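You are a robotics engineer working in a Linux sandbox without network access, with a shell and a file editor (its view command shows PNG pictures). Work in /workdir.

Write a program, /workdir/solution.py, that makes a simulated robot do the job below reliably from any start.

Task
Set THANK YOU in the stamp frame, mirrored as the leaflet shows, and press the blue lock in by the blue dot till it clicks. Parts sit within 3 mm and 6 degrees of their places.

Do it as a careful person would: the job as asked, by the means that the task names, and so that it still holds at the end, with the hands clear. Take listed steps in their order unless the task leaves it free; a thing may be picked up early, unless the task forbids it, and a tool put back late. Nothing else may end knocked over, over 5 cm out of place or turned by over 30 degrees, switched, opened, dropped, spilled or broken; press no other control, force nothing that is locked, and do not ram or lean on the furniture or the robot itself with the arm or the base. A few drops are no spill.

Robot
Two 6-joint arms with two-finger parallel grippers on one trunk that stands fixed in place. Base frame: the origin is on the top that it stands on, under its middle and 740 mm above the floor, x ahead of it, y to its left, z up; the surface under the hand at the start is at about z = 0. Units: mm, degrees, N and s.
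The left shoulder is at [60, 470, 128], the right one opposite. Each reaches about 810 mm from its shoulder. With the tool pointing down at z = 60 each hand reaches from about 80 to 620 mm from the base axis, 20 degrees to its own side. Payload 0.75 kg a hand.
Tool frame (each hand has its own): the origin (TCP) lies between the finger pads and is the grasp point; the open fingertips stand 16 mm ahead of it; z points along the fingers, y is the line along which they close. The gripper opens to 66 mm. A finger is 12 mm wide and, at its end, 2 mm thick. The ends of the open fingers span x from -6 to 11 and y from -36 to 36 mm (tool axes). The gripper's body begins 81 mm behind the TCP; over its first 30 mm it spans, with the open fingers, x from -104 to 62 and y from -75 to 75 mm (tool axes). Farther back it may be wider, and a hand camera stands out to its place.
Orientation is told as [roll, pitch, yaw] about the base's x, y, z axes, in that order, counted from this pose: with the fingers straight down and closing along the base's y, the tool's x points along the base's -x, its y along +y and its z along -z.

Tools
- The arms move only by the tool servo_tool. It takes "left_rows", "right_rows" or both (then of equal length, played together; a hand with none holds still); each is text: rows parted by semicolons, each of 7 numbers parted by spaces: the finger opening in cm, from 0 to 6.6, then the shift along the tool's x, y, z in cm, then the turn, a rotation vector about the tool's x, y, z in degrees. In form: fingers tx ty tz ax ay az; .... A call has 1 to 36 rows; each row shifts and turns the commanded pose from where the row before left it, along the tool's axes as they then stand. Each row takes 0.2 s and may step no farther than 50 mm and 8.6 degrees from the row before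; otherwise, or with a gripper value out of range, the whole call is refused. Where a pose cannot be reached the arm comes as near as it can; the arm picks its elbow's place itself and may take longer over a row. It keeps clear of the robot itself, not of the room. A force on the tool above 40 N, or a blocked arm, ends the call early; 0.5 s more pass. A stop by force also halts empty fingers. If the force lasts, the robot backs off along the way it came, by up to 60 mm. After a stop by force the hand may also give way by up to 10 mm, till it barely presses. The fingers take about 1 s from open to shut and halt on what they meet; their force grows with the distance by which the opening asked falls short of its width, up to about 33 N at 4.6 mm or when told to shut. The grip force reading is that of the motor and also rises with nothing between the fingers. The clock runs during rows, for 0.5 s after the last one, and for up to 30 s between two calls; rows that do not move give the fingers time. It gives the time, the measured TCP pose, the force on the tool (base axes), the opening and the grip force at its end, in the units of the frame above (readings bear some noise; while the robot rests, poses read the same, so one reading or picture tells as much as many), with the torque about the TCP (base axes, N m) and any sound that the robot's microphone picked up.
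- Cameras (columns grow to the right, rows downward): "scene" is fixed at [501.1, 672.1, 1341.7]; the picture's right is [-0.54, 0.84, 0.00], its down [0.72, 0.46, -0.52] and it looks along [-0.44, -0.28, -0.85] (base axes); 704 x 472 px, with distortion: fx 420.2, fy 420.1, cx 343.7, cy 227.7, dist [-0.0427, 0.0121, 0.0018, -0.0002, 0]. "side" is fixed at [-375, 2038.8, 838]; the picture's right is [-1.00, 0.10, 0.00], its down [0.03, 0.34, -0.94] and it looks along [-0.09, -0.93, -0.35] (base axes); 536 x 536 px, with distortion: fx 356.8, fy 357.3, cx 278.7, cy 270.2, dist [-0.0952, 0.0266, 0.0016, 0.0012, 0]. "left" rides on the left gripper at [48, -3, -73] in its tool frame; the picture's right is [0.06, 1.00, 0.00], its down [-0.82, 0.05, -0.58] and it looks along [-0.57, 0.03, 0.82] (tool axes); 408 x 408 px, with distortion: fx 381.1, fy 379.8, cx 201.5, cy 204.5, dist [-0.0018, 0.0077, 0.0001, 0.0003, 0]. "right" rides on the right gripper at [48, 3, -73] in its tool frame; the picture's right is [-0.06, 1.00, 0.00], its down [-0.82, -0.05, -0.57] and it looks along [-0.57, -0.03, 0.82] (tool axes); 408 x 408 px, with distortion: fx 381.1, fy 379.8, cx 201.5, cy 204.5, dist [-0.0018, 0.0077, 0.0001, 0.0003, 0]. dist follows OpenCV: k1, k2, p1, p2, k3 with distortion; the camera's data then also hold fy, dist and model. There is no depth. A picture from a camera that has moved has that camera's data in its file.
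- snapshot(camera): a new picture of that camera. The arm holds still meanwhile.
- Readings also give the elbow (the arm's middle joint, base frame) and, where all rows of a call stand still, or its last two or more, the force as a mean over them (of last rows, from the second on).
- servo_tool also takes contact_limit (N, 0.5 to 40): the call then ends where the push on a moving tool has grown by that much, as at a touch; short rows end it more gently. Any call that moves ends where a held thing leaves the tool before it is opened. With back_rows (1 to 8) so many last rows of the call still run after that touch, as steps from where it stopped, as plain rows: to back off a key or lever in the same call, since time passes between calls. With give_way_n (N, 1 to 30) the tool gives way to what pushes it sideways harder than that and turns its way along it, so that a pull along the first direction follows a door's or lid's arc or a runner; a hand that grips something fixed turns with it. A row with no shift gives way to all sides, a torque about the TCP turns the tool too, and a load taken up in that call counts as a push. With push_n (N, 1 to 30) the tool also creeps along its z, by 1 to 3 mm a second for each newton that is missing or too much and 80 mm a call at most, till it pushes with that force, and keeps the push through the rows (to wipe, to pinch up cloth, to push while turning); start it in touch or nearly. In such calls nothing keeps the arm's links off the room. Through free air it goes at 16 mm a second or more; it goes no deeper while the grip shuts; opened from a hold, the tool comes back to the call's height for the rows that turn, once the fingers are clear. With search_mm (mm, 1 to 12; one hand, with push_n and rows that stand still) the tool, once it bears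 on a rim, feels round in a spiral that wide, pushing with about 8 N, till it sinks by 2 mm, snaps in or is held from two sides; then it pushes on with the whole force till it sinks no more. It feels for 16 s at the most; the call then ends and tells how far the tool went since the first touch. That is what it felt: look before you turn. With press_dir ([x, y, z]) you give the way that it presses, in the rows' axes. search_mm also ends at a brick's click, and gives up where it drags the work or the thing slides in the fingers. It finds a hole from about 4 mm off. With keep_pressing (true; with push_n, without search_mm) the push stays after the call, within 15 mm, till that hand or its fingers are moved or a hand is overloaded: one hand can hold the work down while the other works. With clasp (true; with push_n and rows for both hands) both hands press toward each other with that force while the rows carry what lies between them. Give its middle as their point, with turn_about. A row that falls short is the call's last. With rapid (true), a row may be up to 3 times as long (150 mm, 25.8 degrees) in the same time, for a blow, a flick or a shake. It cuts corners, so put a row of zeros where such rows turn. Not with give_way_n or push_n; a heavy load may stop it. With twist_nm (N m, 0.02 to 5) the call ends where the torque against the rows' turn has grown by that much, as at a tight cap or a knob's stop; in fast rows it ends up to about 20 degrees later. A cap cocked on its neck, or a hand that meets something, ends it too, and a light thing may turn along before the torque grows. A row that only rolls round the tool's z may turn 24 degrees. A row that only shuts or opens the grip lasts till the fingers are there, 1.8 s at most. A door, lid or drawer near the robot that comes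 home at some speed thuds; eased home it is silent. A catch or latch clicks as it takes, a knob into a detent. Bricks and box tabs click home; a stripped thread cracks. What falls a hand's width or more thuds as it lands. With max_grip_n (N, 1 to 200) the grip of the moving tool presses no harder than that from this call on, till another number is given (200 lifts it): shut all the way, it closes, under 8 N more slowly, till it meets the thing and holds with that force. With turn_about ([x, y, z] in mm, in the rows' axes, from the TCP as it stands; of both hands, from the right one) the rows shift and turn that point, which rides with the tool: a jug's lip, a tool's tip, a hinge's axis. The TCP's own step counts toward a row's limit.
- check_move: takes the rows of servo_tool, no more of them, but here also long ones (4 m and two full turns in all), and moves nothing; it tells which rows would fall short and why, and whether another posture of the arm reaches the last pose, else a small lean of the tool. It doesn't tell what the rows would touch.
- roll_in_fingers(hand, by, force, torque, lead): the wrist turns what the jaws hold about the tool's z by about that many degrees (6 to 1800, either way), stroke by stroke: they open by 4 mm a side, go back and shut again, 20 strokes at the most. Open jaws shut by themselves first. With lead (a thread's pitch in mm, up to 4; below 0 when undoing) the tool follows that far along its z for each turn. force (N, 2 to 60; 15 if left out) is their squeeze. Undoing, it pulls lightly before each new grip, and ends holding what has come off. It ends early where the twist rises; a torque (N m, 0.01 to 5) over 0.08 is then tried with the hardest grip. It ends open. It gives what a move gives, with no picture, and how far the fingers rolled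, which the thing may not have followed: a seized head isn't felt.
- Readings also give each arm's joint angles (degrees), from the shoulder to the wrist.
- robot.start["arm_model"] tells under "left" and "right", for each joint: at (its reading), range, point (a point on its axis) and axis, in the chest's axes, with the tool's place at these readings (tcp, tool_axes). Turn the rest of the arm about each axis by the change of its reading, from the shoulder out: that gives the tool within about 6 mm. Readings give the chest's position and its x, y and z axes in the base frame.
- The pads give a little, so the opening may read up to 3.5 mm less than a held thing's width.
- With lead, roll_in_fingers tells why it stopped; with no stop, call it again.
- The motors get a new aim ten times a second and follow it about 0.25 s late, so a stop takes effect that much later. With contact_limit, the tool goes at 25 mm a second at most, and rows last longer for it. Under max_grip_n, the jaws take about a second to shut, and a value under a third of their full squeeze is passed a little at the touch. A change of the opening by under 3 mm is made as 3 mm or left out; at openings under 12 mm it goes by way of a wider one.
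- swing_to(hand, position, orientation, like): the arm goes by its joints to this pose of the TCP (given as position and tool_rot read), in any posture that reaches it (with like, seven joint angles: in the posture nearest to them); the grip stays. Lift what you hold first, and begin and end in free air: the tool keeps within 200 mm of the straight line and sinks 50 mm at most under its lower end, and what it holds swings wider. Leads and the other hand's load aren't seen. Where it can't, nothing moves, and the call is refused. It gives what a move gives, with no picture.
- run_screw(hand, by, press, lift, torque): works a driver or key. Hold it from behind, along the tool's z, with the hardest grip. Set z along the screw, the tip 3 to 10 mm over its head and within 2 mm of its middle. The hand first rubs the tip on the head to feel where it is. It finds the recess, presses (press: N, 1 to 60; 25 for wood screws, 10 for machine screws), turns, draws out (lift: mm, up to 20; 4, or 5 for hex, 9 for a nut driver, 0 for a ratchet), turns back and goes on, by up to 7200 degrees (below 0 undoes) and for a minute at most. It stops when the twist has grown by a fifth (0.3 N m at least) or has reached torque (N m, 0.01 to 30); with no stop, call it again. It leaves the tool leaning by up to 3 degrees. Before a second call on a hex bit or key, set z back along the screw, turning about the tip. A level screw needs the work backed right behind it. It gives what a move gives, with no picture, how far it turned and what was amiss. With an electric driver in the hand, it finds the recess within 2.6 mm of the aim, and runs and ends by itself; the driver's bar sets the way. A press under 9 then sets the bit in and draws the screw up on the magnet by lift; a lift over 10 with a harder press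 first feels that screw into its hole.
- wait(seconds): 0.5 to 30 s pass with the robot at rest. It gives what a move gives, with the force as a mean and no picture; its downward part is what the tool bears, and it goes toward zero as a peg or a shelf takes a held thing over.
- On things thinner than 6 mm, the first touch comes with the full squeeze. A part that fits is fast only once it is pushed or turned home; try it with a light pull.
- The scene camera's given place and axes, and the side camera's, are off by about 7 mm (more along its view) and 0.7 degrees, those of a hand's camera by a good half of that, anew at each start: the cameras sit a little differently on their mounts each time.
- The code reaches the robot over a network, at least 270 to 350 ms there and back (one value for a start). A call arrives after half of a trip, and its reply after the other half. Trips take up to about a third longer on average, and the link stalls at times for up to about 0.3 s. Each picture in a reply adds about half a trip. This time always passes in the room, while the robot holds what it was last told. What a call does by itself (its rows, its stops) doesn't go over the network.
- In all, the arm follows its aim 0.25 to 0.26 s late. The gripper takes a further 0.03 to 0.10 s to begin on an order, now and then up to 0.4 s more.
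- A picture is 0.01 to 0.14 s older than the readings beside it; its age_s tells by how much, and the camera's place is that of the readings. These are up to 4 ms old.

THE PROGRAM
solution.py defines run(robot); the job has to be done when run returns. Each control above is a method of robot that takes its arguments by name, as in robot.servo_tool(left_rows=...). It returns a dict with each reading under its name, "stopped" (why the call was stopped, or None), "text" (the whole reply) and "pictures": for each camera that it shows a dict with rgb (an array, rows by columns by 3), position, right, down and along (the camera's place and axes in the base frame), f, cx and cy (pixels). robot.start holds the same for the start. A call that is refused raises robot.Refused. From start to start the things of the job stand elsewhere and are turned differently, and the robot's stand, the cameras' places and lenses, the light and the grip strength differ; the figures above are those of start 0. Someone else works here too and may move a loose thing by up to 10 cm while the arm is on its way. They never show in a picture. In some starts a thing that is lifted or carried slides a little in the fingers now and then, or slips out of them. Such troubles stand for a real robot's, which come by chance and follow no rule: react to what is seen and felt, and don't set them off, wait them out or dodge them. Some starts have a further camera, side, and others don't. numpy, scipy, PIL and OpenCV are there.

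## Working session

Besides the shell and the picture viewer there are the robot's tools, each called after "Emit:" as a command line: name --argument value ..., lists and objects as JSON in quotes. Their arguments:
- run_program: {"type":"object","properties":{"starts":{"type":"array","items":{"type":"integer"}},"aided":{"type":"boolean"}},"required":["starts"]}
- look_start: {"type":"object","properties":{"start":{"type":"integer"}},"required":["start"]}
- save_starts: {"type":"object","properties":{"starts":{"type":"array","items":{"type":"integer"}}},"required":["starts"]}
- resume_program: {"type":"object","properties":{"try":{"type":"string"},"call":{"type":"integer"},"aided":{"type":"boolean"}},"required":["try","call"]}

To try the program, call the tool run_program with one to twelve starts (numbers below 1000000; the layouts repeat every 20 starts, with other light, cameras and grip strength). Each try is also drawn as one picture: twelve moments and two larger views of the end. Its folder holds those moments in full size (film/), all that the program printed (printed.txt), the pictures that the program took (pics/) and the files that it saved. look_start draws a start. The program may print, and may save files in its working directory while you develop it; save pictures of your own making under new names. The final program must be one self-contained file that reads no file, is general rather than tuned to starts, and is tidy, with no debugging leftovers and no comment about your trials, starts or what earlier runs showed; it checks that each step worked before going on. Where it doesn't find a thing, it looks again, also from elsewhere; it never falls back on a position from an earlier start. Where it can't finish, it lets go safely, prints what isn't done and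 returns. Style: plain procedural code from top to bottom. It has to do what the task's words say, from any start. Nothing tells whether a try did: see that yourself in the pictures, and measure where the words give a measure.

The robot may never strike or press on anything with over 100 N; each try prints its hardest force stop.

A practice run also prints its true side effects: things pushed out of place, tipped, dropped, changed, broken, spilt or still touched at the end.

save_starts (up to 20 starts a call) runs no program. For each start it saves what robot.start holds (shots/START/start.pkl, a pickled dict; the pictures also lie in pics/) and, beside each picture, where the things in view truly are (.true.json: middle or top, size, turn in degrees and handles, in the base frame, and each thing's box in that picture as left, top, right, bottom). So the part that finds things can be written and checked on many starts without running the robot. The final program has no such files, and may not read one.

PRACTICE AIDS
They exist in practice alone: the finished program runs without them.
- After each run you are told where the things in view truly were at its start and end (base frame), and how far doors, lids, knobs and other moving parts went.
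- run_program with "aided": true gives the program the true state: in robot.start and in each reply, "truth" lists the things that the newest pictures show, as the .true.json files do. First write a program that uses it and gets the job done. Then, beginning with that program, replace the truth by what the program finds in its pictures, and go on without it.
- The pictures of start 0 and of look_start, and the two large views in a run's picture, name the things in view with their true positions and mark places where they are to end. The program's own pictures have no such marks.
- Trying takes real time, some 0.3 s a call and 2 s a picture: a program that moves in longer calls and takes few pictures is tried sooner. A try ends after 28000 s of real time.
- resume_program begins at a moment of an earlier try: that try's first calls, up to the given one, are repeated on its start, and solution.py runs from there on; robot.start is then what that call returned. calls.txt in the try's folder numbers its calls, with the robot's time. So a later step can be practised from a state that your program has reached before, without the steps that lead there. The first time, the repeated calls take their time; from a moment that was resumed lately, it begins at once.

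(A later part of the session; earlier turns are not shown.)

Emit:
run_program --starts '[45,49]' --aided true

```text
start 45: the program ran to its end; ended at 934 s after 471 calls; force stops 0; side effects: none; picture: runs/014_start45/film.png
truly, at the start (base frame, mm): letter u block middle [367.0, 235.0, 29.0], turned 93.0 degrees; letter o block middle [452.0, 51.0, 29.0], turned 38.0 degrees; letter y block middle [458.0, -136.0, 29.0], turned -5.0 degrees; spacer block middle [487.0, 196.0, 26.0], turned 144.0 degrees; letter k block middle [192.0, -115.0, 17.0], turned -164.0 degrees; letter n block middle [349.0, 90.0, 29.0], turned 167.0 degrees; letter a block middle [461.0, -180.0, 29.0], turned -168.0 degrees; letter h block middle [403.0, 86.0, 29.0], turned 70.0 degrees; letter t block middle [476.0, 151.0, 29.0], turned 180.0 degrees; letter e block middle [360.0, 180.0, 29.0], turned -82.0 degrees; letter l block middle [360.0, -120.0, 29.0], turned -82.0 degrees; letter w block middle [435.0, -85.0, 29.0], turned -86.0 degrees; stamp frame middle [280.0, 30.0, 25.0], turned -90.0 degrees; type board middle [355.0, 30.0, 10.0], turned -90.0 degrees; yellow tea towel middle [363.0, -392.0, 8.0], its own corners [[211.0, -347.0, 1.0], [213.0, -478.0, 1.0], [258.0, -437.0, 6.0], [424.0, -284.0, 1.0]], 35% lying open; leaflet middle [632.0, 108.0, 133.0], turned -90.0 degrees
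truly, at the end (base frame, mm): letter u block middle [280.0, 84.0, 41.0], turned -89.0 degrees; letter o block middle [280.0, 61.0, 41.0], turned 91.0 degrees; letter y block middle [281.0, 37.0, 41.0], turned -89.0 degrees; spacer block middle [281.0, 19.0, 38.0], turned 91.0 degrees; letter k block middle [281.0, 4.0, 41.0], turned -89.0 degrees; letter n block middle [282.0, -17.0, 41.0], turned -89.0 degrees; letter a block middle [282.0, -40.0, 41.0], turned -89.0 degrees; letter h block middle [283.0, -62.0, 41.0], turned -89.0 degrees; letter t block middle [283.0, -81.0, 41.0], turned -89.0 degrees; type lock middle [280.0, 103.0, 39.0], turned 91.0 degrees; yellow tea towel middle [363.0, -392.0, 8.0], its own corners [[211.0, -347.0, 1.0], [213.0, -478.0, 1.0], [258.0, -437.0, 6.0], [424.0, -284.0, 1.0]], 35% lying open; letter e block middle [360.0, 164.0, 29.0], turned -81.0 degrees; orange t-shirt middle [131.0, 728.0, 32.0], its own corners (two of the hem, then the upper outer ends) [[136.0, 649.0, 1.0], [127.0, 721.0, 1.0], [229.0, 777.0, 1.0], [54.0, 673.0, 1.0]], the middle of its top edge [153.0, 812.0, 5.0], 20% lying open; letter l block middle [363.0, -136.0, 29.0], turned -81.0 degrees; letter w block middle [441.0, -100.0, 29.0], turned -86.0 degrees
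Not done: the lock did not click
calls 471 pics 162 cpu 128

start 49: the program ran to its end; ended at 1618 s after 822 calls; force stops 0; side effects: none; picture: runs/014_start49/film.png
truly, at the start (base frame, mm): letter u block middle [450.0, 31.0, 29.0], turned -83.0 degrees; letter o block middle [409.0, -187.0, 29.0], turned -58.0 degrees; letter y block middle [490.0, 83.0, 29.0], turned -20.0 degrees; spacer block middle [388.0, 129.0, 26.0], turned 80.0 degrees; letter k block middle [247.0, -219.0, 29.0], turned -96.0 degrees; letter n block middle [283.0, 212.0, 29.0], turned 108.0 degrees; letter a block middle [471.0, -134.0, 29.0], turned 27.0 degrees; letter h block middle [477.0, -25.0, 29.0], turned -80.0 degrees; letter t block middle [390.0, 58.0, 29.0], turned -30.0 degrees; type lock middle [423.0, -46.0, 20.0], turned -93.0 degrees; letter l block middle [360.0, -120.0, 29.0], turned -82.0 degrees; letter e block middle [360.0, 180.0, 29.0], turned -82.0 degrees; stamp frame middle [280.0, 30.0, 25.0], turned -90.0 degrees; letter w block middle [435.0, -85.0, 29.0], turned -86.0 degrees; type board middle [355.0, 30.0, 10.0], turned -90.0 degrees; yellow tea towel middle [363.0, -392.0, 8.0], its own corners [[211.0, -347.0, 1.0], [213.0, -478.0, 1.0], [258.0, -437.0, 6.0], [424.0, -284.0, 1.0]], 35% lying open
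truly, at the end (base frame, mm): letter u block middle [283.0, 104.0, 35.0], turned 102.0 degrees; letter o block middle [283.0, 72.0, 41.0], turned -90.0 degrees; letter y block middle [283.0, 48.0, 41.0], turned -90.0 degrees; spacer block middle [283.0, 31.0, 38.0], turned -90.0 degrees; letter k block middle [283.0, 15.0, 41.0], turned -90.0 degrees; letter n block middle [283.0, -5.0, 41.0], turned 90.0 degrees; letter a block middle [282.0, -28.0, 41.0], turned -90.0 degrees; letter h block middle [283.0, -50.0, 41.0], turned -90.0 degrees; letter t block middle [283.0, -69.0, 41.0], turned -90.0 degrees; type lock middle [289.0, 207.0, 27.0], turned -141.0 degrees; yellow tea towel middle [363.0, -392.0, 8.0], its own corners [[211.0, -347.0, 1.0], [213.0, -478.0, 1.0], [258.0, -437.0, 6.0], [424.0, -284.0, 1.0]], 35% lying open; letter e block middle [361.0, 175.0, 29.0], turned -82.0 degrees; orange t-shirt middle [131.0, 728.0, 32.0], its own corners (two of the hem, then the upper outer ends) [[136.0, 649.0, 1.0], [127.0, 721.0, 1.0], [229.0, 777.0, 1.0], [54.0, 673.0, 1.0]], the middle of its top edge [153.0, 812.0, 5.0], 20% lying open; letter l block middle [362.0, -125.0, 29.0], turned -82.0 degrees; letter w block middle [437.0, -90.0, 29.0], turned -86.0 degrees
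Not done: not set: lock
calls 822 pics 269 cpu 199
```

```bash
cd /workdir && cut -c1-200 runs/014_start45/dbg.txt | awk '/SURVEY/{f=1} f' | head -130
```

```text
[65] SURVEY Y[ 454.1 -133.4   28.6] ln0 s0.81; A[ 457.6 -177.5   28.1] ln0 s0.81; K[ 186.8 -113.6   16.6] ln0 s0.63; L[ 355.1 -117.8   28.4] ln0 s0.66; lock[428.   -5.6  20.1] ln0 s0.68; W[429.7 -81.3
[65] WORK T 0 T[469.  156.2  28.3] ln0 s0.81 t=151
[65]   grasp T[469.  156.2  28.3] ln0 s0.81 left ax1 tilt 8 c0.5 d0.0 s4.0 off [4. 6.]
[66]   travel left [-35.  40.  56.  -8.  87. 145.] err [-0.1  0.2 -0.7  0.4  0.1 -0.1] tcp [476. 142.  96.]
[67]   frame True [-3.6  2.2  0.4 -0.5]
[67]   grasp T[469.5 156.3  27.9] ln1 s0.75 left ax1 tilt 8 c-0.2 d0.0 s4.0 off [4. 6.]
[68]     glide [469. 157.  51.] miss [-0.3 -0.9 -1.7  0.1 -0.  -0.4] F [ 8. -6.  6.]
[69]   grasp T[469.1 156.7  27.4] ln0 s0.80 left ax1 tilt 7 c-0.1 d0.0 s4.0 off [4. 6.]
[70]     glide [466. 157.  34.] miss [ 0.4  0.3  0.2  0.2 -0.1  0.1] F [ 23. -16.   0.]
[71]   fingers 0 -> 27.0
[72]     glide [466. 156.  93.] miss [ 0.3 -0.1  1.1  0.2 -0.2  0.1] F [ -2.   3. -10.]
[73]   grip 0.91 change [ 0.1 -0.  -0.2 -0.   0.  -0. ] at [ 3.7 -0.   6. ] w 27.0
[74]   travel left [-67.  41.  51.  -7.  79.  24.] err [-0.1  0.7 -1.1  0.2  0.6  0. ] tcp [266. -69. 112.]
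[75]   grip 0.82 change [ 0.1  0.1 -0.1 -0.1  0.3 -0. ] at [3.8 0.1 6. ] w 27.0
[75]   frame True [ 5.6 -1.4  1.   1. ]
[76]     glide [276. -55.  65.] miss [ 0.3 -1.3  0.7  0.1  0.   0.1] F [ 2. -6.  6.]
[77]   grip 0.71 change [-0.   0.   0.  -0.1 -0.1 -0. ] at [3.8 0.1 6. ] w 27.0
[77]   line_up [-6.7  0.5 18.7 -0.   0.2  0.2]
[78]     glide [276. -55.  46.] miss [ 0.3 -0.4  1.1  0.1  0.3  0.1] F [  9. -20.  15.]
[79]     glide [276. -65.  46.] miss [1.  1.  1.7 0.3 0.2 0.3] F [-11.  30.  -1.]
[80]   grip 0.84 change [ 0.1  0.1  0.  -0.   0.5  0. ] at [3.9 0.1 6. ] w 27.0
[80]   line_up None
[80]   INSERT False
[81]     glide [277. -64.  93.] miss [-1.3 -0.1  4.8 -0.3 -0.4 -0.2] F [-6. 14. -8.]
[82]   grip 0.86 change [-0.1 -0.1 -0.1 -0.  -0.4 -0. ] at [3.8 0.  5.9] w 27.0
[83]   travel left [-48.  -1. 115.  -7.  70. 153.] err [-0.1 -0.1 -0.4 -0.2  0.4 -0. ] tcp [254. 216. 113.]
[84]   grip 0.88 change [ 0.2  0.  -0.1  0.  -0.1 -0. ] at [4.  0.  5.9] w 27.0
[84]   PUT [258. 231.  28.] turns 1.6430881483012202e-08
[85]     glide [255. 232.  43.] miss [ 1.5  0.4 -0.2  0.1  0.1 -0.3] F [ 1. -3.  6.]
[86]     glide [255. 232.  33.] miss [-0.6  0.7  0.2  0.1  0.1  0.1] F [ 3. -2.  8.]
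[87]   fingers 41 -> 40.7
[88]     glide [259. 231.  71.] miss [ 1.3 -1.   2.7 -0.  -0.1  0.3] F [ -1.   1. -11.]
[89]   LINE 
[89] WORK T 1 T[258.1 231.9  28.1] ln0 s0.80 t=203
[89]   grasp unread[288.5 -34.7  37.5] ln0 s0.51 left ax2 tilt 23 c0.8 dinf s9.7 off [0. 4.]
[90]   travel left [-76.  36.  64.  19.  72.  99.] err [-0.2 -0.4  0.1 -0.   0.7  0. ] tcp [254. -44.  94.]
[91]   frame True [-0.1 -1.3 -0.4 -0. ]
[91] WORK T 2 T[258.1 231.9  28.1] ln0 s0.80 t=207
[91]   grasp T[258.1 231.9  28.1] ln0 s0.80 left ax1 tilt 8 c0.2 d0.1 s4.0 off [4. 4.]
[92]   travel left [-47.   1. 116.  -8.  66. 154.] err [-0.1 -0.1 -0.4  0.2  0.1 -0.4] tcp [261. 216.  95.]
[93]   grasp T[266.8 240.7  34.3] ln35 s0.20 left ax1 tilt 35 c0.4 d0.1 s4.0 off [4. 4.]
[94]   travel left [-69.  13. 109.  22.  82. 141.] err [ 0.2 -0.2 -0.4 -0.3  0.3  0.3] tcp [238. 204.  81.]
[95]   grasp T[258.6 233.5  25.9] ln13 s0.50 left ax1 tilt 19 c0.3 d0.1 s4.1 off [0. 6.]
[96]     glide [249. 213.  83.] miss [-0.4 -1.3  2.6 -0.2  0.1 -0.1] F [  0.   4. -10.]
[97]   travel left [-35.   4. 115. -21.  68.  -8.] err [-0.2 -0.3  0.   0.   0.1 -0.2] tcp [286. 227.  91.]
[98]   grasp T[258.4 231.8  27.4] ln0 s0.81 left ax1 tilt 15 c-0.3 d0.2 s4.1 off [-4.  4.]
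[99]     glide [261. 231.  51.] miss [ 1.7 -0.2  1.2  0.1  0.1  0.2] F [-10.  10.  -2.]
[100]   grasp T[258.3 231.8  27.5] ln0 s0.84 left ax1 tilt 15 c-0.8 d0.2 s4.1 off [-4.  4.]
[101]     glide [256. 233.  32.] miss [-1.1 -1.   0.9 -0.2  0.1 -0.1] F [ 4. -1.  7.]
[102]   fingers 0 -> 27.0
[103]     glide [254. 232.  92.] miss [-0.2  0.4  2.9  0.2 -0.4  0.1] F [-0.  2. -9.]
[104]   grip 0.87 change [-0.9 -0.   0.7 -0.   0.  -0.1] at [-5.9 -0.   5.5] w 27.0
[105]   travel left [ -65.   34.   64.  -10.   66. -153.] err [-0.3  0.  -0.6  0.2  0.7 -0.5] tcp [272. -64. 116.]
[106]   grip 0.81 change [-0.3 -0.   0.3 -0.   0.4 -0.1] at [-6.1 -0.   5.7] w 27.0
[107]     glide [275. -58.  66.] miss [-1.6 -0.2  0.9 -0.2  0.   0.1] F [ 2. -5.  6.]
[108]     glide [275. -58.  66.] miss [ 1.5  1.1 -0.5  0.2  0.1  0.1] F [-9. 15. -1.]
[109]     glide [275. -58.  66.] miss [-0.1  0.3  0.4  0.  -0.1  0.1] F [ 12. -23.  -0.]
[110]   grip 0.82 change [-0.2 -0.   0.3 -0.   0.1 -0.1] at [-6.3 -0.1  6. ] w 27.0
[110]   line_up [-7.9 -0.4 18.4  0.   0.  -0. ]
[111]     glide [275. -58.  47.] miss [-1.3  0.5  1.   0.   0.2 -0.4] F [ 1. -2.  7.]
[112]     glide [275. -67.  46.] miss [-0.4  2.1  1.3  0.3  0.3 -0.2] F [-11.  30.   1.]
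[113]   grip 0.80 change [ 0.1 -0.   0.3  0.   0.9 -0. ] at [-6.2 -0.1  6.3] w 27.0
[113]   line_up [ 0.6  0.4 -0.1 -0.2 -0.6 -0.1]
[113]   INSERT True
[114]   fingers 41 -> 40.7
[115]     glide [276. -62.  71.] miss [ 1.6  0.9 -0.3  0.1  0.1  0.4] F [-2.  1. -9.]
[116]   LINE T[0.2 0.4 1.3]
[116] WORK H 0 H[396.5  89.8  27.9] ln0 s0.74 t=257
[116]   grasp H[396.5  89.8  27.9] ln0 s0.74 left ax1 tilt 0 c0.0 d0.1 s4.0 off [0. 4.]
[117]   travel left [ -48.   32.   69.   -4.   75. -117.] err [-0.1 -0.1  0.1 -0.   0.1 -0. ] tcp [397.  80.  92.]
[118]   grasp H[397.3  90.7  27.8] ln1 s0.83 left ax1 tilt 1 c-1.0 d0.1 s4.0 off [0. 4.]
[119]     glide [397.  91.  49.] miss [ 0.3  0.6 -1.   0.1  0.2  0.1] F [ 5. -6.  6.]
[120]   grasp H[397.2  90.7  27.4] ln1 s0.80 left ax1 tilt 1 c-1.0 d0.1 s4.0 off [0. 4.]
[121]     glide [397.  91.  31.] miss [-0.2  0.6  0.5 -0.   0.1  0.1] F [ 4. -4.  6.]
[122]   fingers 0 -> 27.0
[123]     glide [397.  91.  91.] miss [-0.9  1.   1.1  0.1  0.   0.1] F [-1.  2. -9.]
[124]   grip 0.89 change [-0.3 -0.  -0.4 -0.   0.4  0. ] at [ 0.2 -0.   4.1] w 27.0
[125]   travel left [-67.  43.  46.  -4.  87.  23.] err [-0.1  0.5 -0.9  0.2  0.7  0. ] tcp [271. -51. 108.]
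[126]   grip 0.78 change [ 0.2  0.  -0.3 -0.  -0.1 -0. ] at [0.4 0.  3.8] w 27.0
[126]   frame True [ 0.6 -3.   0.1 -0.1]
[127]     glide [275. -38.  63.] miss [-0.9 -0.6 -0.4  0.2  0.2  0.1] F [ 2. -1.  4.]
[128]     glide [275. -38.  63.] miss [-0.9  1.2 -2.7  0.1 -0.   0. ] F [  9. -22.  -1.]
[129]     glide [275. -38.  63.] miss [-1.7  1.6 -0.3  0.2  0.2  0. ] F [-11.  25.  -5.]
[130]     glide [275. -38.  63.] miss [-0.6  1.8 -0.6  0.2  0.2  0. ] F [-12.  26.  -2.]
[131]   grip 0.76 change [ 0.1  0.  -0.2 -0.  -0.1 -0. ] at [0.4 0.  3.7] w 27.0
[131]   frame True [-0.1  1.8 -0.2 -0.1]
[131]   line_up [-6.7 -0.3 17.9 -0.1  0.1  0.2]
[132]     glide [275. -36.  43.] miss [0.2 2.  1.2 0.3 0.2 0.1] F [  8. -18.  17.]
[133]     glide [275. -45.  43.] miss [ 0.   2.4  1.8  0.6 -0.2  0.2] F [-8. 22.  2.]
[134]   grip 0.69 change [ 0.3 -0.   0.  -0.   0.8 -0. ] at [0.7 0.  3.7] w 27.0
[134]   line_up [-0.2  0.3  0.7  0.2  1.4  0.2]
[134]   INSERT True
[135]   fingers 41 -> 40.7
[136]     glide [275. -46.  70.] miss [-1.3  0.2  1.6 -0.3  0.1 -0.1] F [-1.  6. -9.]
[137]   LINE T[0.2 0.4 1.3] H[-0.1  0.2  0.6]
[137] WORK A 0 A[ 457.6 -177.5   28.1] ln0 s0.81 t=294
[137]   grasp A[ 457.6 -177.5   28.1] ln0 s0.81 right ax1 tilt 23 c0.8 d0.1 s4.1 off [0. 8.]
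[138]   travel left [  0. -15. 105.   0.  90.   0.] err [-0.5 -0.2 -0.2 -0.   0.4 -0.4] tcp [339. 468. 235.]
[139]   travel right [ 41.  15. 101. -14.  45.  38.] err [-0.  -0.1 -0.1 -0.2 -0.2  0.2] tcp [ 440. -183.   89.]
[140]   grasp A[ 458.5 -178.5   29.7] ln0 s0.74 right ax1 tilt 22 c-0.2 d0.1 s4.1 off [0. 8.]
[141]     glide [ 449. -180.   53.] miss [ 0.6  1.5  3.   0.5 -0.6  0. ] F [-6. -3.  4.]
[142]   grasp A[ 458.7 -178.4   29.4] ln0 s0.77 right ax1 tilt 22 c-0.2 d0.1 s4.1 off [0. 8.]
[143]     glide [ 456. -179.   37.] miss [ 3.   0.6  2.5  0.3 -0.4 -0. ] F [-10.  -8.   0.]
[144]     glide [ 456. -179.   37.] miss [-0.4 -1.3 -1.7 -0.   0.1 -0. ] F [2. 1. 3.]
[145]   fingers 0 -> 27.0
[146]     glide [ 455. -181.   92.] miss [ 0.5  1.2  0.5  0.2 -0.1  0.2] F [ 0.  1. -8.]
[147]   grip 0.84 change [-0.7  0.1 -0.3 -0.1 -0.3  0.2] at [-2.   0.1  6.4] w 27.0
[148]   travel right [ 59.  18.  92.  15.  50. -38.] err [-0.3 -0.2 -0.4  0.1  0.2 -0.7] tcp [281. -19. 110.]
[149]   grip 0.80 change [ 0.2  0.  -0.3 -0.1  0.1  0. ] at [-1.8  0.1  6.1] w 27.0
[150]     glide [275. -17.  64.] miss [-2.5  0.3 -1.  -0.2  0.1  0.8] F [2. 2. 5.]
[151]     glide [275. -17.  64.] miss [-0.2 -1.2 -0.5  0.  -0.2 -0. ] F [ 6. 10. -3.]
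[152]   grip 0.74 change [ 0.2  0.  -0.2 -0.   0.1 -0. ] at [-1.6  0.1  5.9] w 27.0
[152]   line_up [-5.  -0.1 18.4  0.2 -0.1 -0. ]
[153]     glide [275. -16.  44.] miss [ 1.1 -0.   2.3  0.3 -0.2  0.1] F [ 0. -1. 11.]
[154]     glide [275. -26.  44.] miss [ 0.9  1.9  2.9  0.7 -0.6  0.3] F [ 8. 16. -0.]
[155]   grip 0.69 change [-0.4 -0.1  0.6 -0.   0.7 -0.1] at [-2.   0.   6.5] w 27.0
[155]   line_up [-0.3 -0.1  1.1  0.6  0.   0.3]
[155]   INSERT True
[156]   fingers 41 -> 40.7
[157]     glide [275. -36.  72.] miss [ 1.3 -1.6 -0.8  0.1 -0.2  0.1] F [ 7. 13. -4.]
[158]   LINE T[0.2 0.4 1.3] H[-0.1  0.2  0.6] A?[-0.3 -0.1  1.1]
[158] WORK A 1 A[275.6 -20.   41.8] ln1 s0.77 t=333
[159]   travel right [  78.   43.   52.  -35.   92. -123.] err [-0.1 -0.6  0.8  0.2 -0.4  0.3] tcp [286.  18. 122.]
[160]   frame True [-1.5 -0.1 -0.3  0.2]
[160] WORK N 0 N[343.   94.4  27.7] ln1 s0.85 t=340
[160]   grasp N[343.   94.4  27.7] ln1 s0.85 left ax1 tilt 1 c0.0 d0.1 s4.0 off [0. 4.]
[161]   travel right [  0. -15. 105.   0.  90.   0.] err [-0.  -0.1 -0.   0.  -0.1 -0.3] tcp [ 340. -470.  234.]
[162]   travel left [-53.  24.  82.  -4.  70. 140.] err [-0.1 -0.   0.  -0.2 -0.2 -0.1] tcp [339.  81.  92.]
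[163]   frame True [-1.3  1.1 -0.9 -0.2]
[163]   grasp N[342.8  93.2  28. ] ln0 s0.80 left ax1 tilt 0 c-1.0 d0.1 s4.0 off [0. 4.]
```

```bash
cd /workdir && cut -c1-260 runs/014_start45/dbg.txt | awk '/WORK lock/{f=1} f' | head -150
```

```text
[388] WORK lock 0 lock[429.7 -19.6  20.1] ln0 s0.77 t=768
[388]   grasp lock[429.7 -19.6  20.1] ln0 s0.77 right ax1 tilt 38 c1.1 dinf s4.7 off [4. 2.]
[389]   travel left [  0. -15. 105.   0.  90.   0.] err [ 0.6 -0.7  0.2  0.   0.5  0.3] tcp [336. 473. 235.]
[390]   travel right [32. 40. 66. 40. 71. 87.] err [ 0.   0.1 -0.3 -0.1 -0.1 -0.4] tcp [459. -71.  83.]
[391]   grasp lock[430.6 -21.5  21.5] ln1 s0.86 right ax1 tilt 38 c-0.1 dinf s4.7 off [4. 2.]
[392]     glide [437. -36.  35.] miss [-0.4  0.2 -2.5 -0.3 -0.5  0.2] F [3. 1. 5.]
[393]   grasp lock[430.6 -21.3  21.3] ln0 s0.79 right ax1 tilt 38 c0.1 dinf s4.7 off [4. 2.]
[394]     glide [432. -25.  20.] miss [ 1.4  1.5  2.2  0.1 -0.4 -0. ] F [-16. -11.   4.]
[395]   fingers 0 -> 27.0
[396]     glide [435. -23.  79.] miss [-0.3 -1.5 -0.8 -0.1 -0.4  0.3] F [ 1.  0. -8.]
[397]   grip 0.74 change [ 0.3 -0.1 -0.4  0.   0.9 -0.1] at [ 2.4 -0.1  2.8] w 27.0
[398]   travel right [ 48.  48.  55.  45.  36. -58.] err [ 0.1 -0.2  0.6  0.3 -0.5 -0.8] tcp [464. 102. 100.]
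[399]   grip 0.90 change [-0.3  0.1  0.3  0.1 -1.1 -0.1] at [ 2.2 -0.   3.1] w 27.0
[399]   PUT [458. 117.  26.] turns 9.486373847239932e-09
[400]     glide [458. 116.  38.] miss [-0.9 -1.  -3.7 -0.4 -0.1  0.2] F [-6. -8.  4.]
[401]     glide [458. 116.  28.] miss [ 1.8  1.7  4.1  0.5 -0.7 -0. ] F [1. 1. 6.]
[402]     glide [458. 116.  27.] miss [ 1.7  1.3  4.9  0.9 -0.3 -0.7] F [13. 13.  6.]
[403]     glide [458. 116.  25.] miss [ 1.7  1.   6.5  0.7 -0.3 -0.5] F [-3. -3.  7.]
[404]   fingers 41 -> 40.7
[405]     glide [449.  62.  74.] miss [-2.5  0.3 -1.5 -0.1 -0.   0.5] F [14. 15. -5.]
[406]   LINE T[0.2 0.4 1.3] H[-0.3 -0.1  0.4] A[-1.2 -0.3  2.2] N[-6.2  0.2  1.3] K[-1.5  0.3  1.5] sp[-1.1  0.3  1.8] Y[ 1.1 -0.3  1.3] O[ 0.2 -0.   0.7] U[-0.1 -0.2  0.8]
[406] WORK lock 1 lock[460.8 119.3  27.7] ln0 s0.77 t=807
[406]   grasp lock[460.8 119.3  27.7] ln0 s0.77 left ax1 tilt 0 c0.2 d0.6 s4.0 off [0. 4.]
[407]   travel right [  0. -15. 105.   0.  90.   0.] err [-0.3  0.   0.1 -0.3 -0.2 -0.4] tcp [ 341. -473.  233.]
[408]   travel left [-41.  39.  58.  -4.  80.  59.] err [ 0.  -1.1  2.  -0.1 -0.9 -0.1] tcp [459. 106.  91.]
[409]   grasp lock[458.6 120.6  25.5] ln0 s0.72 left ax1 tilt 0 c-0.8 d0.6 s4.0 off [0. 4.]
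[410]     glide [459. 121.  45.] miss [-2.3  1.8 -1.8  0.3  0.1 -0.2] F [ 4. -3.  7.]
[411]   grasp lock[458.6 120.5  26.1] ln0 s0.66 left ax1 tilt 0 c-0.8 d0.6 s4.0 off [0. 4.]
[412]     glide [459. 121.  30.] miss [ 0.3 -1.   3.3 -0.5 -0.5 -0.2] F [ 3. -2.  6.]
[413]     glide [459. 121.  30.] miss [ 0.2  0.2  1.8 -0.2 -0.5  0.2] F [-7.  6.  3.]
[414]   fingers 0 -> 27.0
[415]     glide [459. 121.  90.] miss [-2.7  3.6  0.9  0.2  0.1 -0. ] F [ 3. -2. -8.]
[416]   grip 0.55 change [-1.3 -0.1  3.2 -0.   1.3  0. ] at [-1.5 -0.1  8.9] w 27.0
[417]   travel left [ -59.   15.   93.   -3.   70. -150.] err [-0.1 -0.6  0.4 -0.3 -0.1 -0.3] tcp [268. 100. 114.]
[418]   grip 0.86 change [ 0.2 -0.  -0.  -0.  -0.2 -0. ] at [-1.2 -0.1  8.9] w 27.0
[419]     glide [272. 111.  64.] miss [-0.5  1.7  0.9 -0.   0.  -0.1] F [ 1. -3.  6.]
[420]   grip 0.93 change [ 1.4  0.1 -2.5  0.  -2.8  0. ] at [ 0.2 -0.   6.4] w 27.0
[420]   line_up [-7.4 -0.3 22.4 -0.1  2.7 -0.4]
[421]     glide [272. 113.  62.] miss [-0.6  1.5  3.   0.1 -0.2 -0. ] F [  9. -16.   0.]
[422]     glide [272. 113.  62.] miss [-0.1 -1.1  2.8 -0.7 -0.2 -0.1] F [-4.  4.  2.]
[423]     glide [272. 113.  62.] miss [ 1.3  1.   0.4 -0.1 -0.3  0.3] F [-7.  9.  0.]
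[424]     glide [272. 113.  62.] miss [-2.2 -0.3 -0.2 -0.   0.5 -0.1] F [-7. 11. -2.]
[425]   grip 0.72 change [ 0.1 -0.  -0.3  0.  -0.3 -0. ] at [ 0.3 -0.1  6.1] w 27.0
[425]   line_up [-6.8 -2.4 18.7 -0.5  0.4  0.2]
[426]     glide [272. 113.  61.] miss [-1.2  1.8  2.1  0.  -0.3  0.1] F [  8. -15.   0.]
[427]     glide [272. 113.  61.] miss [-0.4  2.   1.9 -0.2 -0.2  0.1] F [-8. 12.  0.]
[428]   grip 0.92 change [ 0.1  0.  -0.1  0.  -0.   0. ] at [ 0.4 -0.   6. ] w 27.0
[428]   line_up [-8.7 -0.3 20.6  0.3 -0.2 -0. ]
[429]     glide [272. 105.  61.] miss [-1.7  1.3  0.5 -0.2  0.2  0.5] F [-7. 15. -3.]
[430]     glide [272. 105.  42.] miss [-1.1  2.9  3.   0.1 -0.2 -0.1] F [-0.  2. 10.]
[430]   INSERT True
[431]   fingers 41 -> 40.7
[432]     glide [270. 109.  70.] miss [-1.1  0.9  2.8 -0.1 -0.1  0. ] F [-2.  2. -9.]
[433]   LINE T[0.2 0.4 1.3] H[-0.3 -0.1  0.4] A[-1.2 -0.3  2.2] N[-6.2  0.2  1.3] K[-1.5  0.3  1.5] sp[-1.1  0.3  1.8] Y[ 1.1 -0.3  1.3] O[ 0.2 -0.   0.7] U[ 0.1 -0.   1.3] lo[-1.  -0.1  3.1]
[433] PRESS
[434]   travel left [ -59.   15.   96.   -4.   67. -151.] err [-0.2 -0.6  0.6  0.2 -0.3 -0.4] tcp [268.  99. 101.]
[436]   fingers 0 -> 0.0
[437]     glide [271. 108.  59.] miss [-2.2  1.9 -0.7 -0.   0.  -0.1] F [ 1. -3.  7.]
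[438]     glide [271. 108.  59.] miss [-1.   2.8 -2.1  0.5  0.3 -0. ] F [-9. 14. -2.]
[439]     glide [271. 108.  59.] miss [ 0.5  0.3 -0.8  0.2 -0.2 -0.1] F [-5.  9. -2.]
[440] servo_tool   ['heard: snap']
[440]   PUSH {'push_n': 10} [275.3 101.1  52.7] [0.3, 4.0, 15.4]
[441]     glide [275. 101.  78.] miss [-1.4 -2.8 -4.1 -0.1  0.1 -0. ] F [ -0.   2. -10.]
[442]   swing left err [-0.2  0.8  0.2  0.1 -0.3 -0.3]
[443]     glide [271. 108.  59.] miss [ 0.8  0.6 -0.1  0.1  0.3  0.1] F [ 2. -3.  6.]
[444]   PUSH {'push_n': 20} [272.1 107.9  52.4] [-2.0, 4.7, 24.0]
[445]     glide [272. 108.  77.] miss [ 0.4 -1.4 -8.   0.   0.   0.2] F [-2.  1. -9.]
[446]   swing left err [ 0.3  0.8  0.8 -0.2 -0.3  0.3]
[447]     glide [271. 108.  59.] miss [ 0.1 -0.8  0.   0.1  0.1 -0. ] F [ 3. -2.  7.]
[448]   PUSH {'push_n': 30} [271.2 105.7  52.1] [0.0, 5.8, 36.0]
[449]     glide [271. 106.  77.] miss [ -1.8  -1.9 -15.3   0.6   0.2  -0.1] F [ -1.   2. -10.]
[450]   swing left err [-0.2  1.3  1.1  0.1 -0.7 -0. ]
[451]   fingers 66 -> 66.0
[452]   LINE T[0.2 0.4 1.3] H[-0.3 -0.1  0.4] A[-1.2 -0.3  2.2] N[-6.2  0.2  1.3] K[-1.5  0.3  1.5] sp[-1.1  0.3  1.8] Y[ 1.1 -0.3  1.3] O[ 0.2 -0.   0.7] U[ 0.1 -0.   1.3] lo[-1.  -0.1  3.1]
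[452] PRESS
[453]   travel left [ -59.   15.   95.   -4.   67. -151.] err [-0.   0.2 -0.5 -0.2  0.4  0.2] tcp [270.  95. 101.]
[455]   fingers 0 -> 0.0
[456]     glide [272. 107.  59.] miss [ 0.6 -0.5 -0.4 -0.2  0.1  0. ] F [ 1. -4.  6.]
[457]   PUSH {'push_n': 10} [273.5 106.   52.5] [-4.3, 6.6, 10.8]
[458]     glide [274. 106.  78.] miss [ 1.1 -0.4 -3.9  0.5 -0.1  0.2] F [  0.   2. -10.]
[459]   swing left err [ 0.   0.6  0.3 -0.1 -0.3  0.1]
[460]     glide [272. 107.  59.] miss [ 0.3  0.1 -0.4  0.1 -0.   0. ] F [ 3. -2.  6.]
[461]   PUSH {'push_n': 20} [272.3 106.1  52.4] [-1.6, 5.3, 23.3]
[462]     glide [272. 106.  77.] miss [ 0.3 -0.8 -9.9  0.5  0.2  0.1] F [ -1.   2. -10.]
[463]   swing left err [-0.1  0.9  1.   0.1 -0.5 -0.2]
[464]     glide [272. 107.  59.] miss [ 1.1  0.1 -0.4  0.2  0.3 -0.2] F [ 2. -4.  7.]
[465]   PUSH {'push_n': 30} [274.3 105.6  52.1] [-1.5, 5.7, 36.1]
[466]     glide [274. 106.  77.] miss [  0.5  -0.3 -15.9   0.4   0.3   0.2] F [ -0.   2. -11.]
[467]   swing left err [ 0.2  1.5  0.9 -0.1 -0.5  0.3]
[468]   fingers 66 -> 66.0
[469]   LINE T[0.2 0.4 1.3] H[-0.3 -0.1  0.4] A[-1.2 -0.3  2.2] N[-6.2  0.2  1.3] K[-1.5  0.3  1.5] sp[-1.1  0.3  1.8] Y[ 1.1 -0.3  1.3] O[ 0.2 -0.   0.7] U[ 0.1 -0.   1.3] lo[-1.  -0.1  3.1]
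[470]   travel left [  0. -15. 105.   0.  90.   0.] err [ 0.4 -0.1 -0.1  0.   0.3  0.4] tcp [340. 472. 234.]
[471]   travel right [  0. -15. 105.   0.  90.   0.] err [ 0.1  0.2  0.   0.  -0.   0.2] tcp [ 340. -469.  232.]
```

```bash
cd /workdir && grep -n "WORK\|INSERT\|heard\|STOP\|PUT\|SEARCH" runs/014_start49/dbg.txt | cut -c1-120 | head -90; cut -c1-200 runs/014_start49/dbg.txt | awk '/WORK lock 1 /{f=1} f' | head -75
```

```text
36:[65] WORK T 0 T[395.   58.7  28.1] ln0 s0.79 t=155
57:[80]   INSERT False
63:[84]   PUT [469. 251.  29.] turns 0.0
69:[89] WORK T 1 T[469.1 250.7  29.2] ln0 s0.66 t=201
72:[91] WORK T 2 T[469.1 250.7  29.2] ln0 s0.66 t=209
92:[107]   INSERT True
96:[110] WORK H 0 H[484.8 -25.6  29.3] ln0 s0.73 t=242
119:[129]   INSERT True
123:[132] WORK A 0 A[ 477.9 -137.6   27.4] ln0 s0.56 t=283
142:[147]   INSERT True
146:[150] WORK N 0 N[287.1 209.8  29.1] ln0 s0.76 t=318
170:[166]   INSERT True
175:[169] WORK K 0 None t=355
178:[171] WORK K 1 None t=362
179:[171] SEARCH K
194:[191] WORK K 2 K[ 255.5 -223.9   28.5] ln0 s0.68 t=403
216:[207]   INSERT True
220:[210] WORK spacer 0 spacer[392.5 127.   26.1] ln0 s0.76 t=443
240:[226]   INSERT True
244:[229] WORK spacer 1 spacer[286.4  32.   38.6] ln1 s0.74 t=484
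247:[231] WORK Y 0 Y[495.7  81.8  28.5] ln0 s0.88 t=489
268:[246]   INSERT True
272:[249] WORK Y 1 None t=521
273:[249] SEARCH Y
276:[251] WORK Y 2 Y[286.3  53.1  40.8] ln0 s0.49 t=526
278:[253] WORK Y 3 Y[285.6  53.1  40.2] ln0 s0.49 t=530
281:[255] WORK Y 4 Y[286.9  53.4  40. ] ln0 s0.49 t=535
283:[257] WORK O 0 O[ 417.9 -189.8   28.6] ln0 s0.74 t=539
305:[273]   INSERT True
309:[276] WORK O 1 O[285.4  72.8  41.5] ln1 s0.74 t=579
311:[278] WORK U 0 U[456.1  29.9  28.5] ln0 s0.88 t=586
331:[294]   INSERT True
336:[297] WORK lock 0 lock[430.1 -50.3  20.2] ln0 s0.52 t=625
348:[307]   PUT [429. 271.  26.] turns 0.0
354:[312] WORK lock 1 lock[428.1 270.3  28. ] ln0 s0.52 t=659
395:[345]   INSERT False
400:[349]   PUT [469. 251.  26.] turns 0.0
406:[354] WORK lock 2 lock[467.7 249.   27.1] ln0 s0.77 t=736
443:[384]   INSERT False
448:[388]   PUT [430.  71.  26.] turns 0.0
454:[393] WORK lock 3 lock[430.1  70.1  27.1] ln1 s0.90 t=810
494:[426]   INSERT False
500:[430]   PUT [450.  71.  26.] turns 0.0
507:[436] WORK lock 4 lock[450.8  69.2  27.2] ln1 s0.90 t=890
536:[459]   INSERT False
543:[464]   PUT [430.  51.  20.] turns 0.9999999999999999
551:[471] WORK lock 5 lock[439.6  63.3  21.9] ln1 s0.43 t=956
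563:[481]   PUT [429. 271.  26.] turns 0.0
569:[486] WORK lock 6 lock[427.4 270.9  28. ] ln0 s0.55 t=994
593:[505]   INSERT False
598:[509]   PUT [450.  71.  26.] turns 0.0
604:[514] WORK lock 7 lock[448.9  70.2  27.2] ln1 s0.88 t=1053
641:[544]   INSERT False
646:[548]   PUT [449. 271.  26.] turns 0.0
652:[553] WORK lock 8 lock[448.4 271.6  26.9] ln1 s0.85 t=1131
682:[578]   INSERT False
687:[582]   PUT [450.  91.  20.] turns 0.9999999999999999
695:[589] WORK lock 9 lock[429.4  82.7  23. ] ln39 s0.78 t=1200
708:[600]   PUT [410.  71.  20.] turns 0.9999999999999999
714:[605] WORK lock 10 lock[408.1  70.4  21.1] ln0 s0.80 t=1227
727:[616]   PUT [410.  71.  20.] turns 0.9999999999999999
733:[621] WORK lock 11 lock[407.6  69.4  20.8] ln0 s0.84 t=1253
748:[634]   PUT [430.  51.  20.] turns 0.9999999999999999
754:[639] WORK lock 12 lock[426.5  49.8  20.9] ln0 s0.85 t=1283
767:[650]   PUT [410.  51.  20.] turns 0.9999999999999999
775:[657] WORK lock 13 lock[407.4  47.4  20.5] ln1 s0.85 t=1313
788:[668]   PUT [410.  31.  20.] turns 0.9999999999999999
796:[675] WORK lock 14 lock[405.9  28.   20.7] ln0 s0.87 t=1342
811:[688]   PUT [430.  51.  20.] turns 0.9999999999999999
817:[693] WORK lock 15 lock[426.6  48.3  21. ] ln1 s0.86 t=1372
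830:[704]   PUT [410.  51.  20.] turns 0.9999999999999999
838:[711] WORK lock 16 lock[407.6  48.6  20.7] ln1 s0.87 t=1401
851:[722]   PUT [430.  51.  20.] turns 0.9999999999999999
857:[727] WORK lock 17 lock[428.4  50.8  20.6] ln1 s0.88 t=1428
870:[738]   PUT [450.  51.  20.] turns 0.9999999999999999
878:[745] WORK lock 18 lock[448.   48.9  20.9] ln1 s0.86 t=1457
893:[759]   PUT [269. 210.  26.] turns 0.0
899:[764] WORK lock 19 lock[270.2 211.4  27.7] ln1 s0.85 t=1506
913:[776]   PUT [289. 210.  26.] turns 0.0
919:[781] WORK lock 20 lock[292.5 206.1  25.8] ln0 s0.62 t=1544
927:[788] WORK lock 21 lock[294.8 203.8  26.4] ln0 s0.57 t=1556
935:[795] WORK lock 22 lock[296.8 202.4  26.2] ln0 s0.57 t=1567
943:[802] WORK lock 23 lock[298.9 201.2  26.5] ln0 s0.61 t=1579
958:[815]   PUT [289. 210.  26.] turns 0.0
[312] WORK lock 1 lock[428.1 270.3  28. ] ln0 s0.52 t=659
[312]   grasp lock[428.1 270.3  28. ] ln0 s0.52 left ax1 tilt 0 c0.2 d0.6 s4.0 off [0. 4.]
[313]   travel left [-29.  15.  97.  -0.  68. 115.] err [-0.3  0.1 -0.3 -0.   0.1 -0. ] tcp [423. 264.  88.]
[314]   frame True [-1.4 -1.3 -0.5 -0. ]
[314]   grasp lock[428.3 270.5  26.6] ln0 s0.55 left ax1 tilt 0 c-0.8 d0.6 s4.0 off [0. 4.]
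[315]     glide [428. 270.  46.] miss [ 0.1 -0.3  0.2  0.2  0.   0. ] F [ 4. -1.  7.]
[316]   grasp lock[428.2 270.2  26.6] ln0 s0.57 left ax1 tilt 0 c-0.8 d0.6 s4.0 off [0. 4.]
[317]     glide [428. 270.  31.] miss [-0.8 -1.2 -0.5  0.   0.2  0.2] F [ 3. -2.  6.]
[318]   fingers 0 -> 26.8
[319]     glide [427. 269.  88.] miss [ 1.  -0.5  1.5  0.1 -0.1 -0.1] F [ -0.   2. -10.]
[320]   grip 0.59 change [ 0.7  0.2 -2.1 -0.  -1.5  0.1] at [2.1 0.2 1.4] w 26.8
[321]   travel left [-59.  16.  94.   1.  72.  34.] err [-0.3  0.4 -0.6  0.2  0.4 -0.2] tcp [277. 114.  99.]
[322]   grip 0.57 change [ 0.1 -0.1 -0.1 -0.   0.6  0.1] at [2.2 0.1 1.2] w 26.8
[322]   frame True [1.8 0.9 0.8 0. ]
[323]     glide [283. 121.  58.] miss [-0.9 -1.8  0.2  0.5  0.2 -0.2] F [ 1. -4.  6.]
[324]     glide [283. 121.  58.] miss [-0.  -0.5 -2.   0.1  0.3 -0.1] F [ 10. -16.  -1.]
[325]   grip 0.60 change [-0.4 -0.1  0.7 -0.   0.9  0. ] at [ 1.8 -0.   1.9] w 26.8
[325]   line_up [-7.5  0.2 16.4 -0.3  0.9 -0.2]
[326]     glide [283. 112.  59.] miss [ 1.8 -0.8 -1.1  0.2  0.2 -0.2] F [-9. 20. -2.]
[327]     glide [283. 112.  39.] miss [ 1.6 -0.6 12.2 -0.4 -0.4 -0.1] F [ 2.  4. 27.]
[328]     glide [284. 111.  60.] miss [ 0.1 -0.2 -0.7  0.7  0.3  0.3] F [ -1.   8. -10.]
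[329]     glide [283. 122.  59.] miss [-0.8 -3.7  2.2 -0.4 -0.   0.1] F [  9. -16.  -1.]
[330]     glide [283. 122.  59.] miss [ 1.  -0.1  1.5  0.  -0.2 -0.4] F [  9. -14.  -1.]
[331]     glide [283. 122.  59.] miss [ 0.  -0.2 -1.8  0.   0.2  0.3] F [-2.  2.  2.]
[332]   grip 0.62 change [-0.1  0.   0.2 -0.   0.2  0. ] at [1.7 0.  2.1] w 26.8
[332]   line_up [-8.4 -2.4 16.1 -0.2  0.3  0.8]
[333]     glide [285. 122.  59.] miss [ 2.8 -2.6  1.7 -0.3 -0.3 -0.1] F [-1. -0. -8.]
[334]     glide [285. 122.  59.] miss [ 1.7 -4.1  2.6 -0.6 -0.1  0. ] F [  9. -12.  -4.]
[335]     glide [285. 122.  59.] miss [ 0.5 -2.   1.6 -0.  -0.5 -0.1] F [  8. -10.  -2.]
[336]   grip 0.67 change [-0.  -0.   0.1 -0.   0.1 -0. ] at [ 1.7 -0.   2.2] w 26.8
[336]   line_up [-6.   0.4 20.2  0.5  0.   0.1]
[337]     glide [285. 111.  59.] miss [0.1 0.5 0.4 0.5 0.2 0.2] F [-10.  20.  -1.]
[338]     glide [285. 111.  40.] miss [ 0.4  0.2 11.7 -0.1 -0.1 -0.2] F [ 0.  3. 27.]
[339]     glide [286. 111.  59.] miss [ 0.6  0.2 -0.5  0.6  0.2  0.1] F [ 2.  2. -9.]
[340]     glide [285. 122.  59.] miss [-0.8 -2.4  2.4 -0.3  0.3 -0.2] F [ 10. -16.  -1.]
[341]     glide [285. 122.  59.] miss [ 0.5 -1.2  2.4 -0.1 -0.1  0.1] F [  7. -12.  -0.]
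[342]   grip 0.67 change [-0.   0.   0.1 -0.   0.  -0. ] at [1.6 0.  2.3] w 26.8
[342]   line_up [-7.1 -0.  20.9  0.1 -0.1  0.2]
[343]     glide [286. 110.  59.] miss [ 0.8  1.6 -0.5  0.7  0.2  0.1] F [-9. 20. -2.]
[344]     glide [286. 110.  40.] miss [ 0.4  1.  11.9  0.  -0.  -0.2] F [ 2.  3. 27.]
[345]     glide [286. 111.  60.] miss [-0.3  0.5 -1.3  0.7  0.3 -0.1] F [  1.   5. -10.]
[345]   INSERT False
[346]     glide [286. 111.  87.] miss [-1.1 -2.2  0.4 -0.1  0.3  0.1] F [ -1.   3. -10.]
[347]   grip 0.55 change [ 0.2 -0.  -0.3 -0.  -0.6  0. ] at [ 1.9 -0.   2. ] w 26.8
[348]   travel left [-28.  24.  81.  -0.  75. -24.] err [-0.1  0.4 -0.7  0.3  0.7  0.1] tcp [472. 248. 101.]
[349]   grip 0.78 change [-0.3  0.   0.6  0.   0.1 -0. ] at [1.6 0.  2.6] w 26.8
[349]   PUT [469. 251.  26.] turns 0.0
[350]     glide [470. 251.  37.] miss [ 0.3 -2.3  0.1  0.2  0.4  0.2] F [ 3. -2.  6.]
[351]     glide [470. 251.  27.] miss [ 0.1 -1.3  2.1  0.3  0.2 -0.3] F [ 5. -3. 11.]
[352]   fingers 41 -> 40.9
[353]     glide [469. 250.  70.] miss [ 1.8 -0.4  0.8  0.1  0.2  0.1] F [-2.  1. -9.]
[354]   LINE T[0.5 1.  1.8] H[0.  0.8 0.9] A[ 0.4 -0.2  1.5] N[-0.   0.2 -0.1] K[-1.   0.   1.8] sp[-1.9 -0.1  3.3] Y[-2.4  0.2  1.9] O[ 0.6 -0.   0.2] U[-1.2 -0.   0.8]
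[354] WORK lock 2 lock[467.7 249.   27.1] ln0 s0.77 t=736
[354]   grasp lock[467.7 249.   27.1] ln0 s0.77 left ax1 tilt 0 c-0.8 d0.6 s4.0 off [0. 4.]
[355]   travel left [-29.  24.  83.   0.  73. -24.] err [-0.2  0.1 -0.8 -0.1  0.6  0.1] tcp [468. 244.  90.]
[356]   grasp lock[467.8 248.9  27.3] ln0 s0.81 left ax1 tilt 0 c-0.8 d0.6 s4.0 off [0. 4.]
[357]     glide [468. 249.  47.] miss [ 0.3 -1.7  0.8  0.2  0.4 -0.1] F [ 2. -3.  7.]
[358]   grasp lock[467.7 249.2  26.8] ln0 s0.83 left ax1 tilt 0 c-0.8 d0.6 s4.0 off [0. 4.]
[359]     glide [468. 249.  31.] miss [ 1.1 -0.6 -0.9  0.2  0.4  0.2] F [ 4. -3.  6.]
[360]   fingers 0 -> 26.8
[361]     glide [469. 249.  88.] miss [ 2.2 -1.4  0.  -0.1 -0.1  0. ] F [ -2.   1. -10.]
[362]   grip 0.77 change [-0.5 -0.1 -0.1  0.1  0.2 -0.1] at [ 0.6 -0.1  3. ] w 26.8
[363]   travel left [-58.  15.  95.   0.  71.  36.] err [-0.1  0.1 -0.4  0.1  0.3  0.1] tcp [282. 116. 102.]
[364]   grip 0.56 change [-0.4  0.   0.4  0.   2.1 -0.1] at [ 0.2 -0.   3.5] w 26.8
[365]     glide [285. 123.  60.] miss [ 0.4 -1.2  1.5  0.2  0.  -0.1] F [ 2. -3. 10.]
[366]   grip 0.57 change [-0.1 -0.   0.1  0.   0.  -0. ] at [ 0.1 -0.1  3.6] w 26.8
[366]   line_up [-6.9  1.  20.  -0.1  0.2  0.1]
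[367]     glide [286. 113.  61.] miss [ 1.5 -4.5  2.1 -0.7 -0.1  0.2] F [-8. 15.  2.]
[368]     glide [286. 113.  41.] miss [ 2.5 -8.2 19.9 -2.2 -1.2 -0.4] F [ 4. -8. 34.]
[369]     glide [288. 105.  69.] miss [ 1.7 -0.7  0.3  0.2 -0.4 -0.2] F [-0.  0. -9.]
[370]     glide [286. 123.  61.] miss [ 0.1 -1.5  1.6 -0.2  0.  -0.3] F [  8. -15.  -2.]
[371]   grip 0.58 change [ 0.1  0.   0.   0.1  5.1 -0.2] at [ 0.2 -0.   3.6] w 26.8
[371]   line_up [-7.  -0.4 19.9 -0.1  4.9 -0.2]
[372]     glide [285. 123.  61.] miss [ 0.7 -1.   1.2  0.1  0.1 -0.2] F [  8. -15.  -1.]
[373]   grip 0.59 change [-0.  -0.   0.1  0.   0.1 -0.1] at [ 0.2 -0.1  3.7] w 26.8
```

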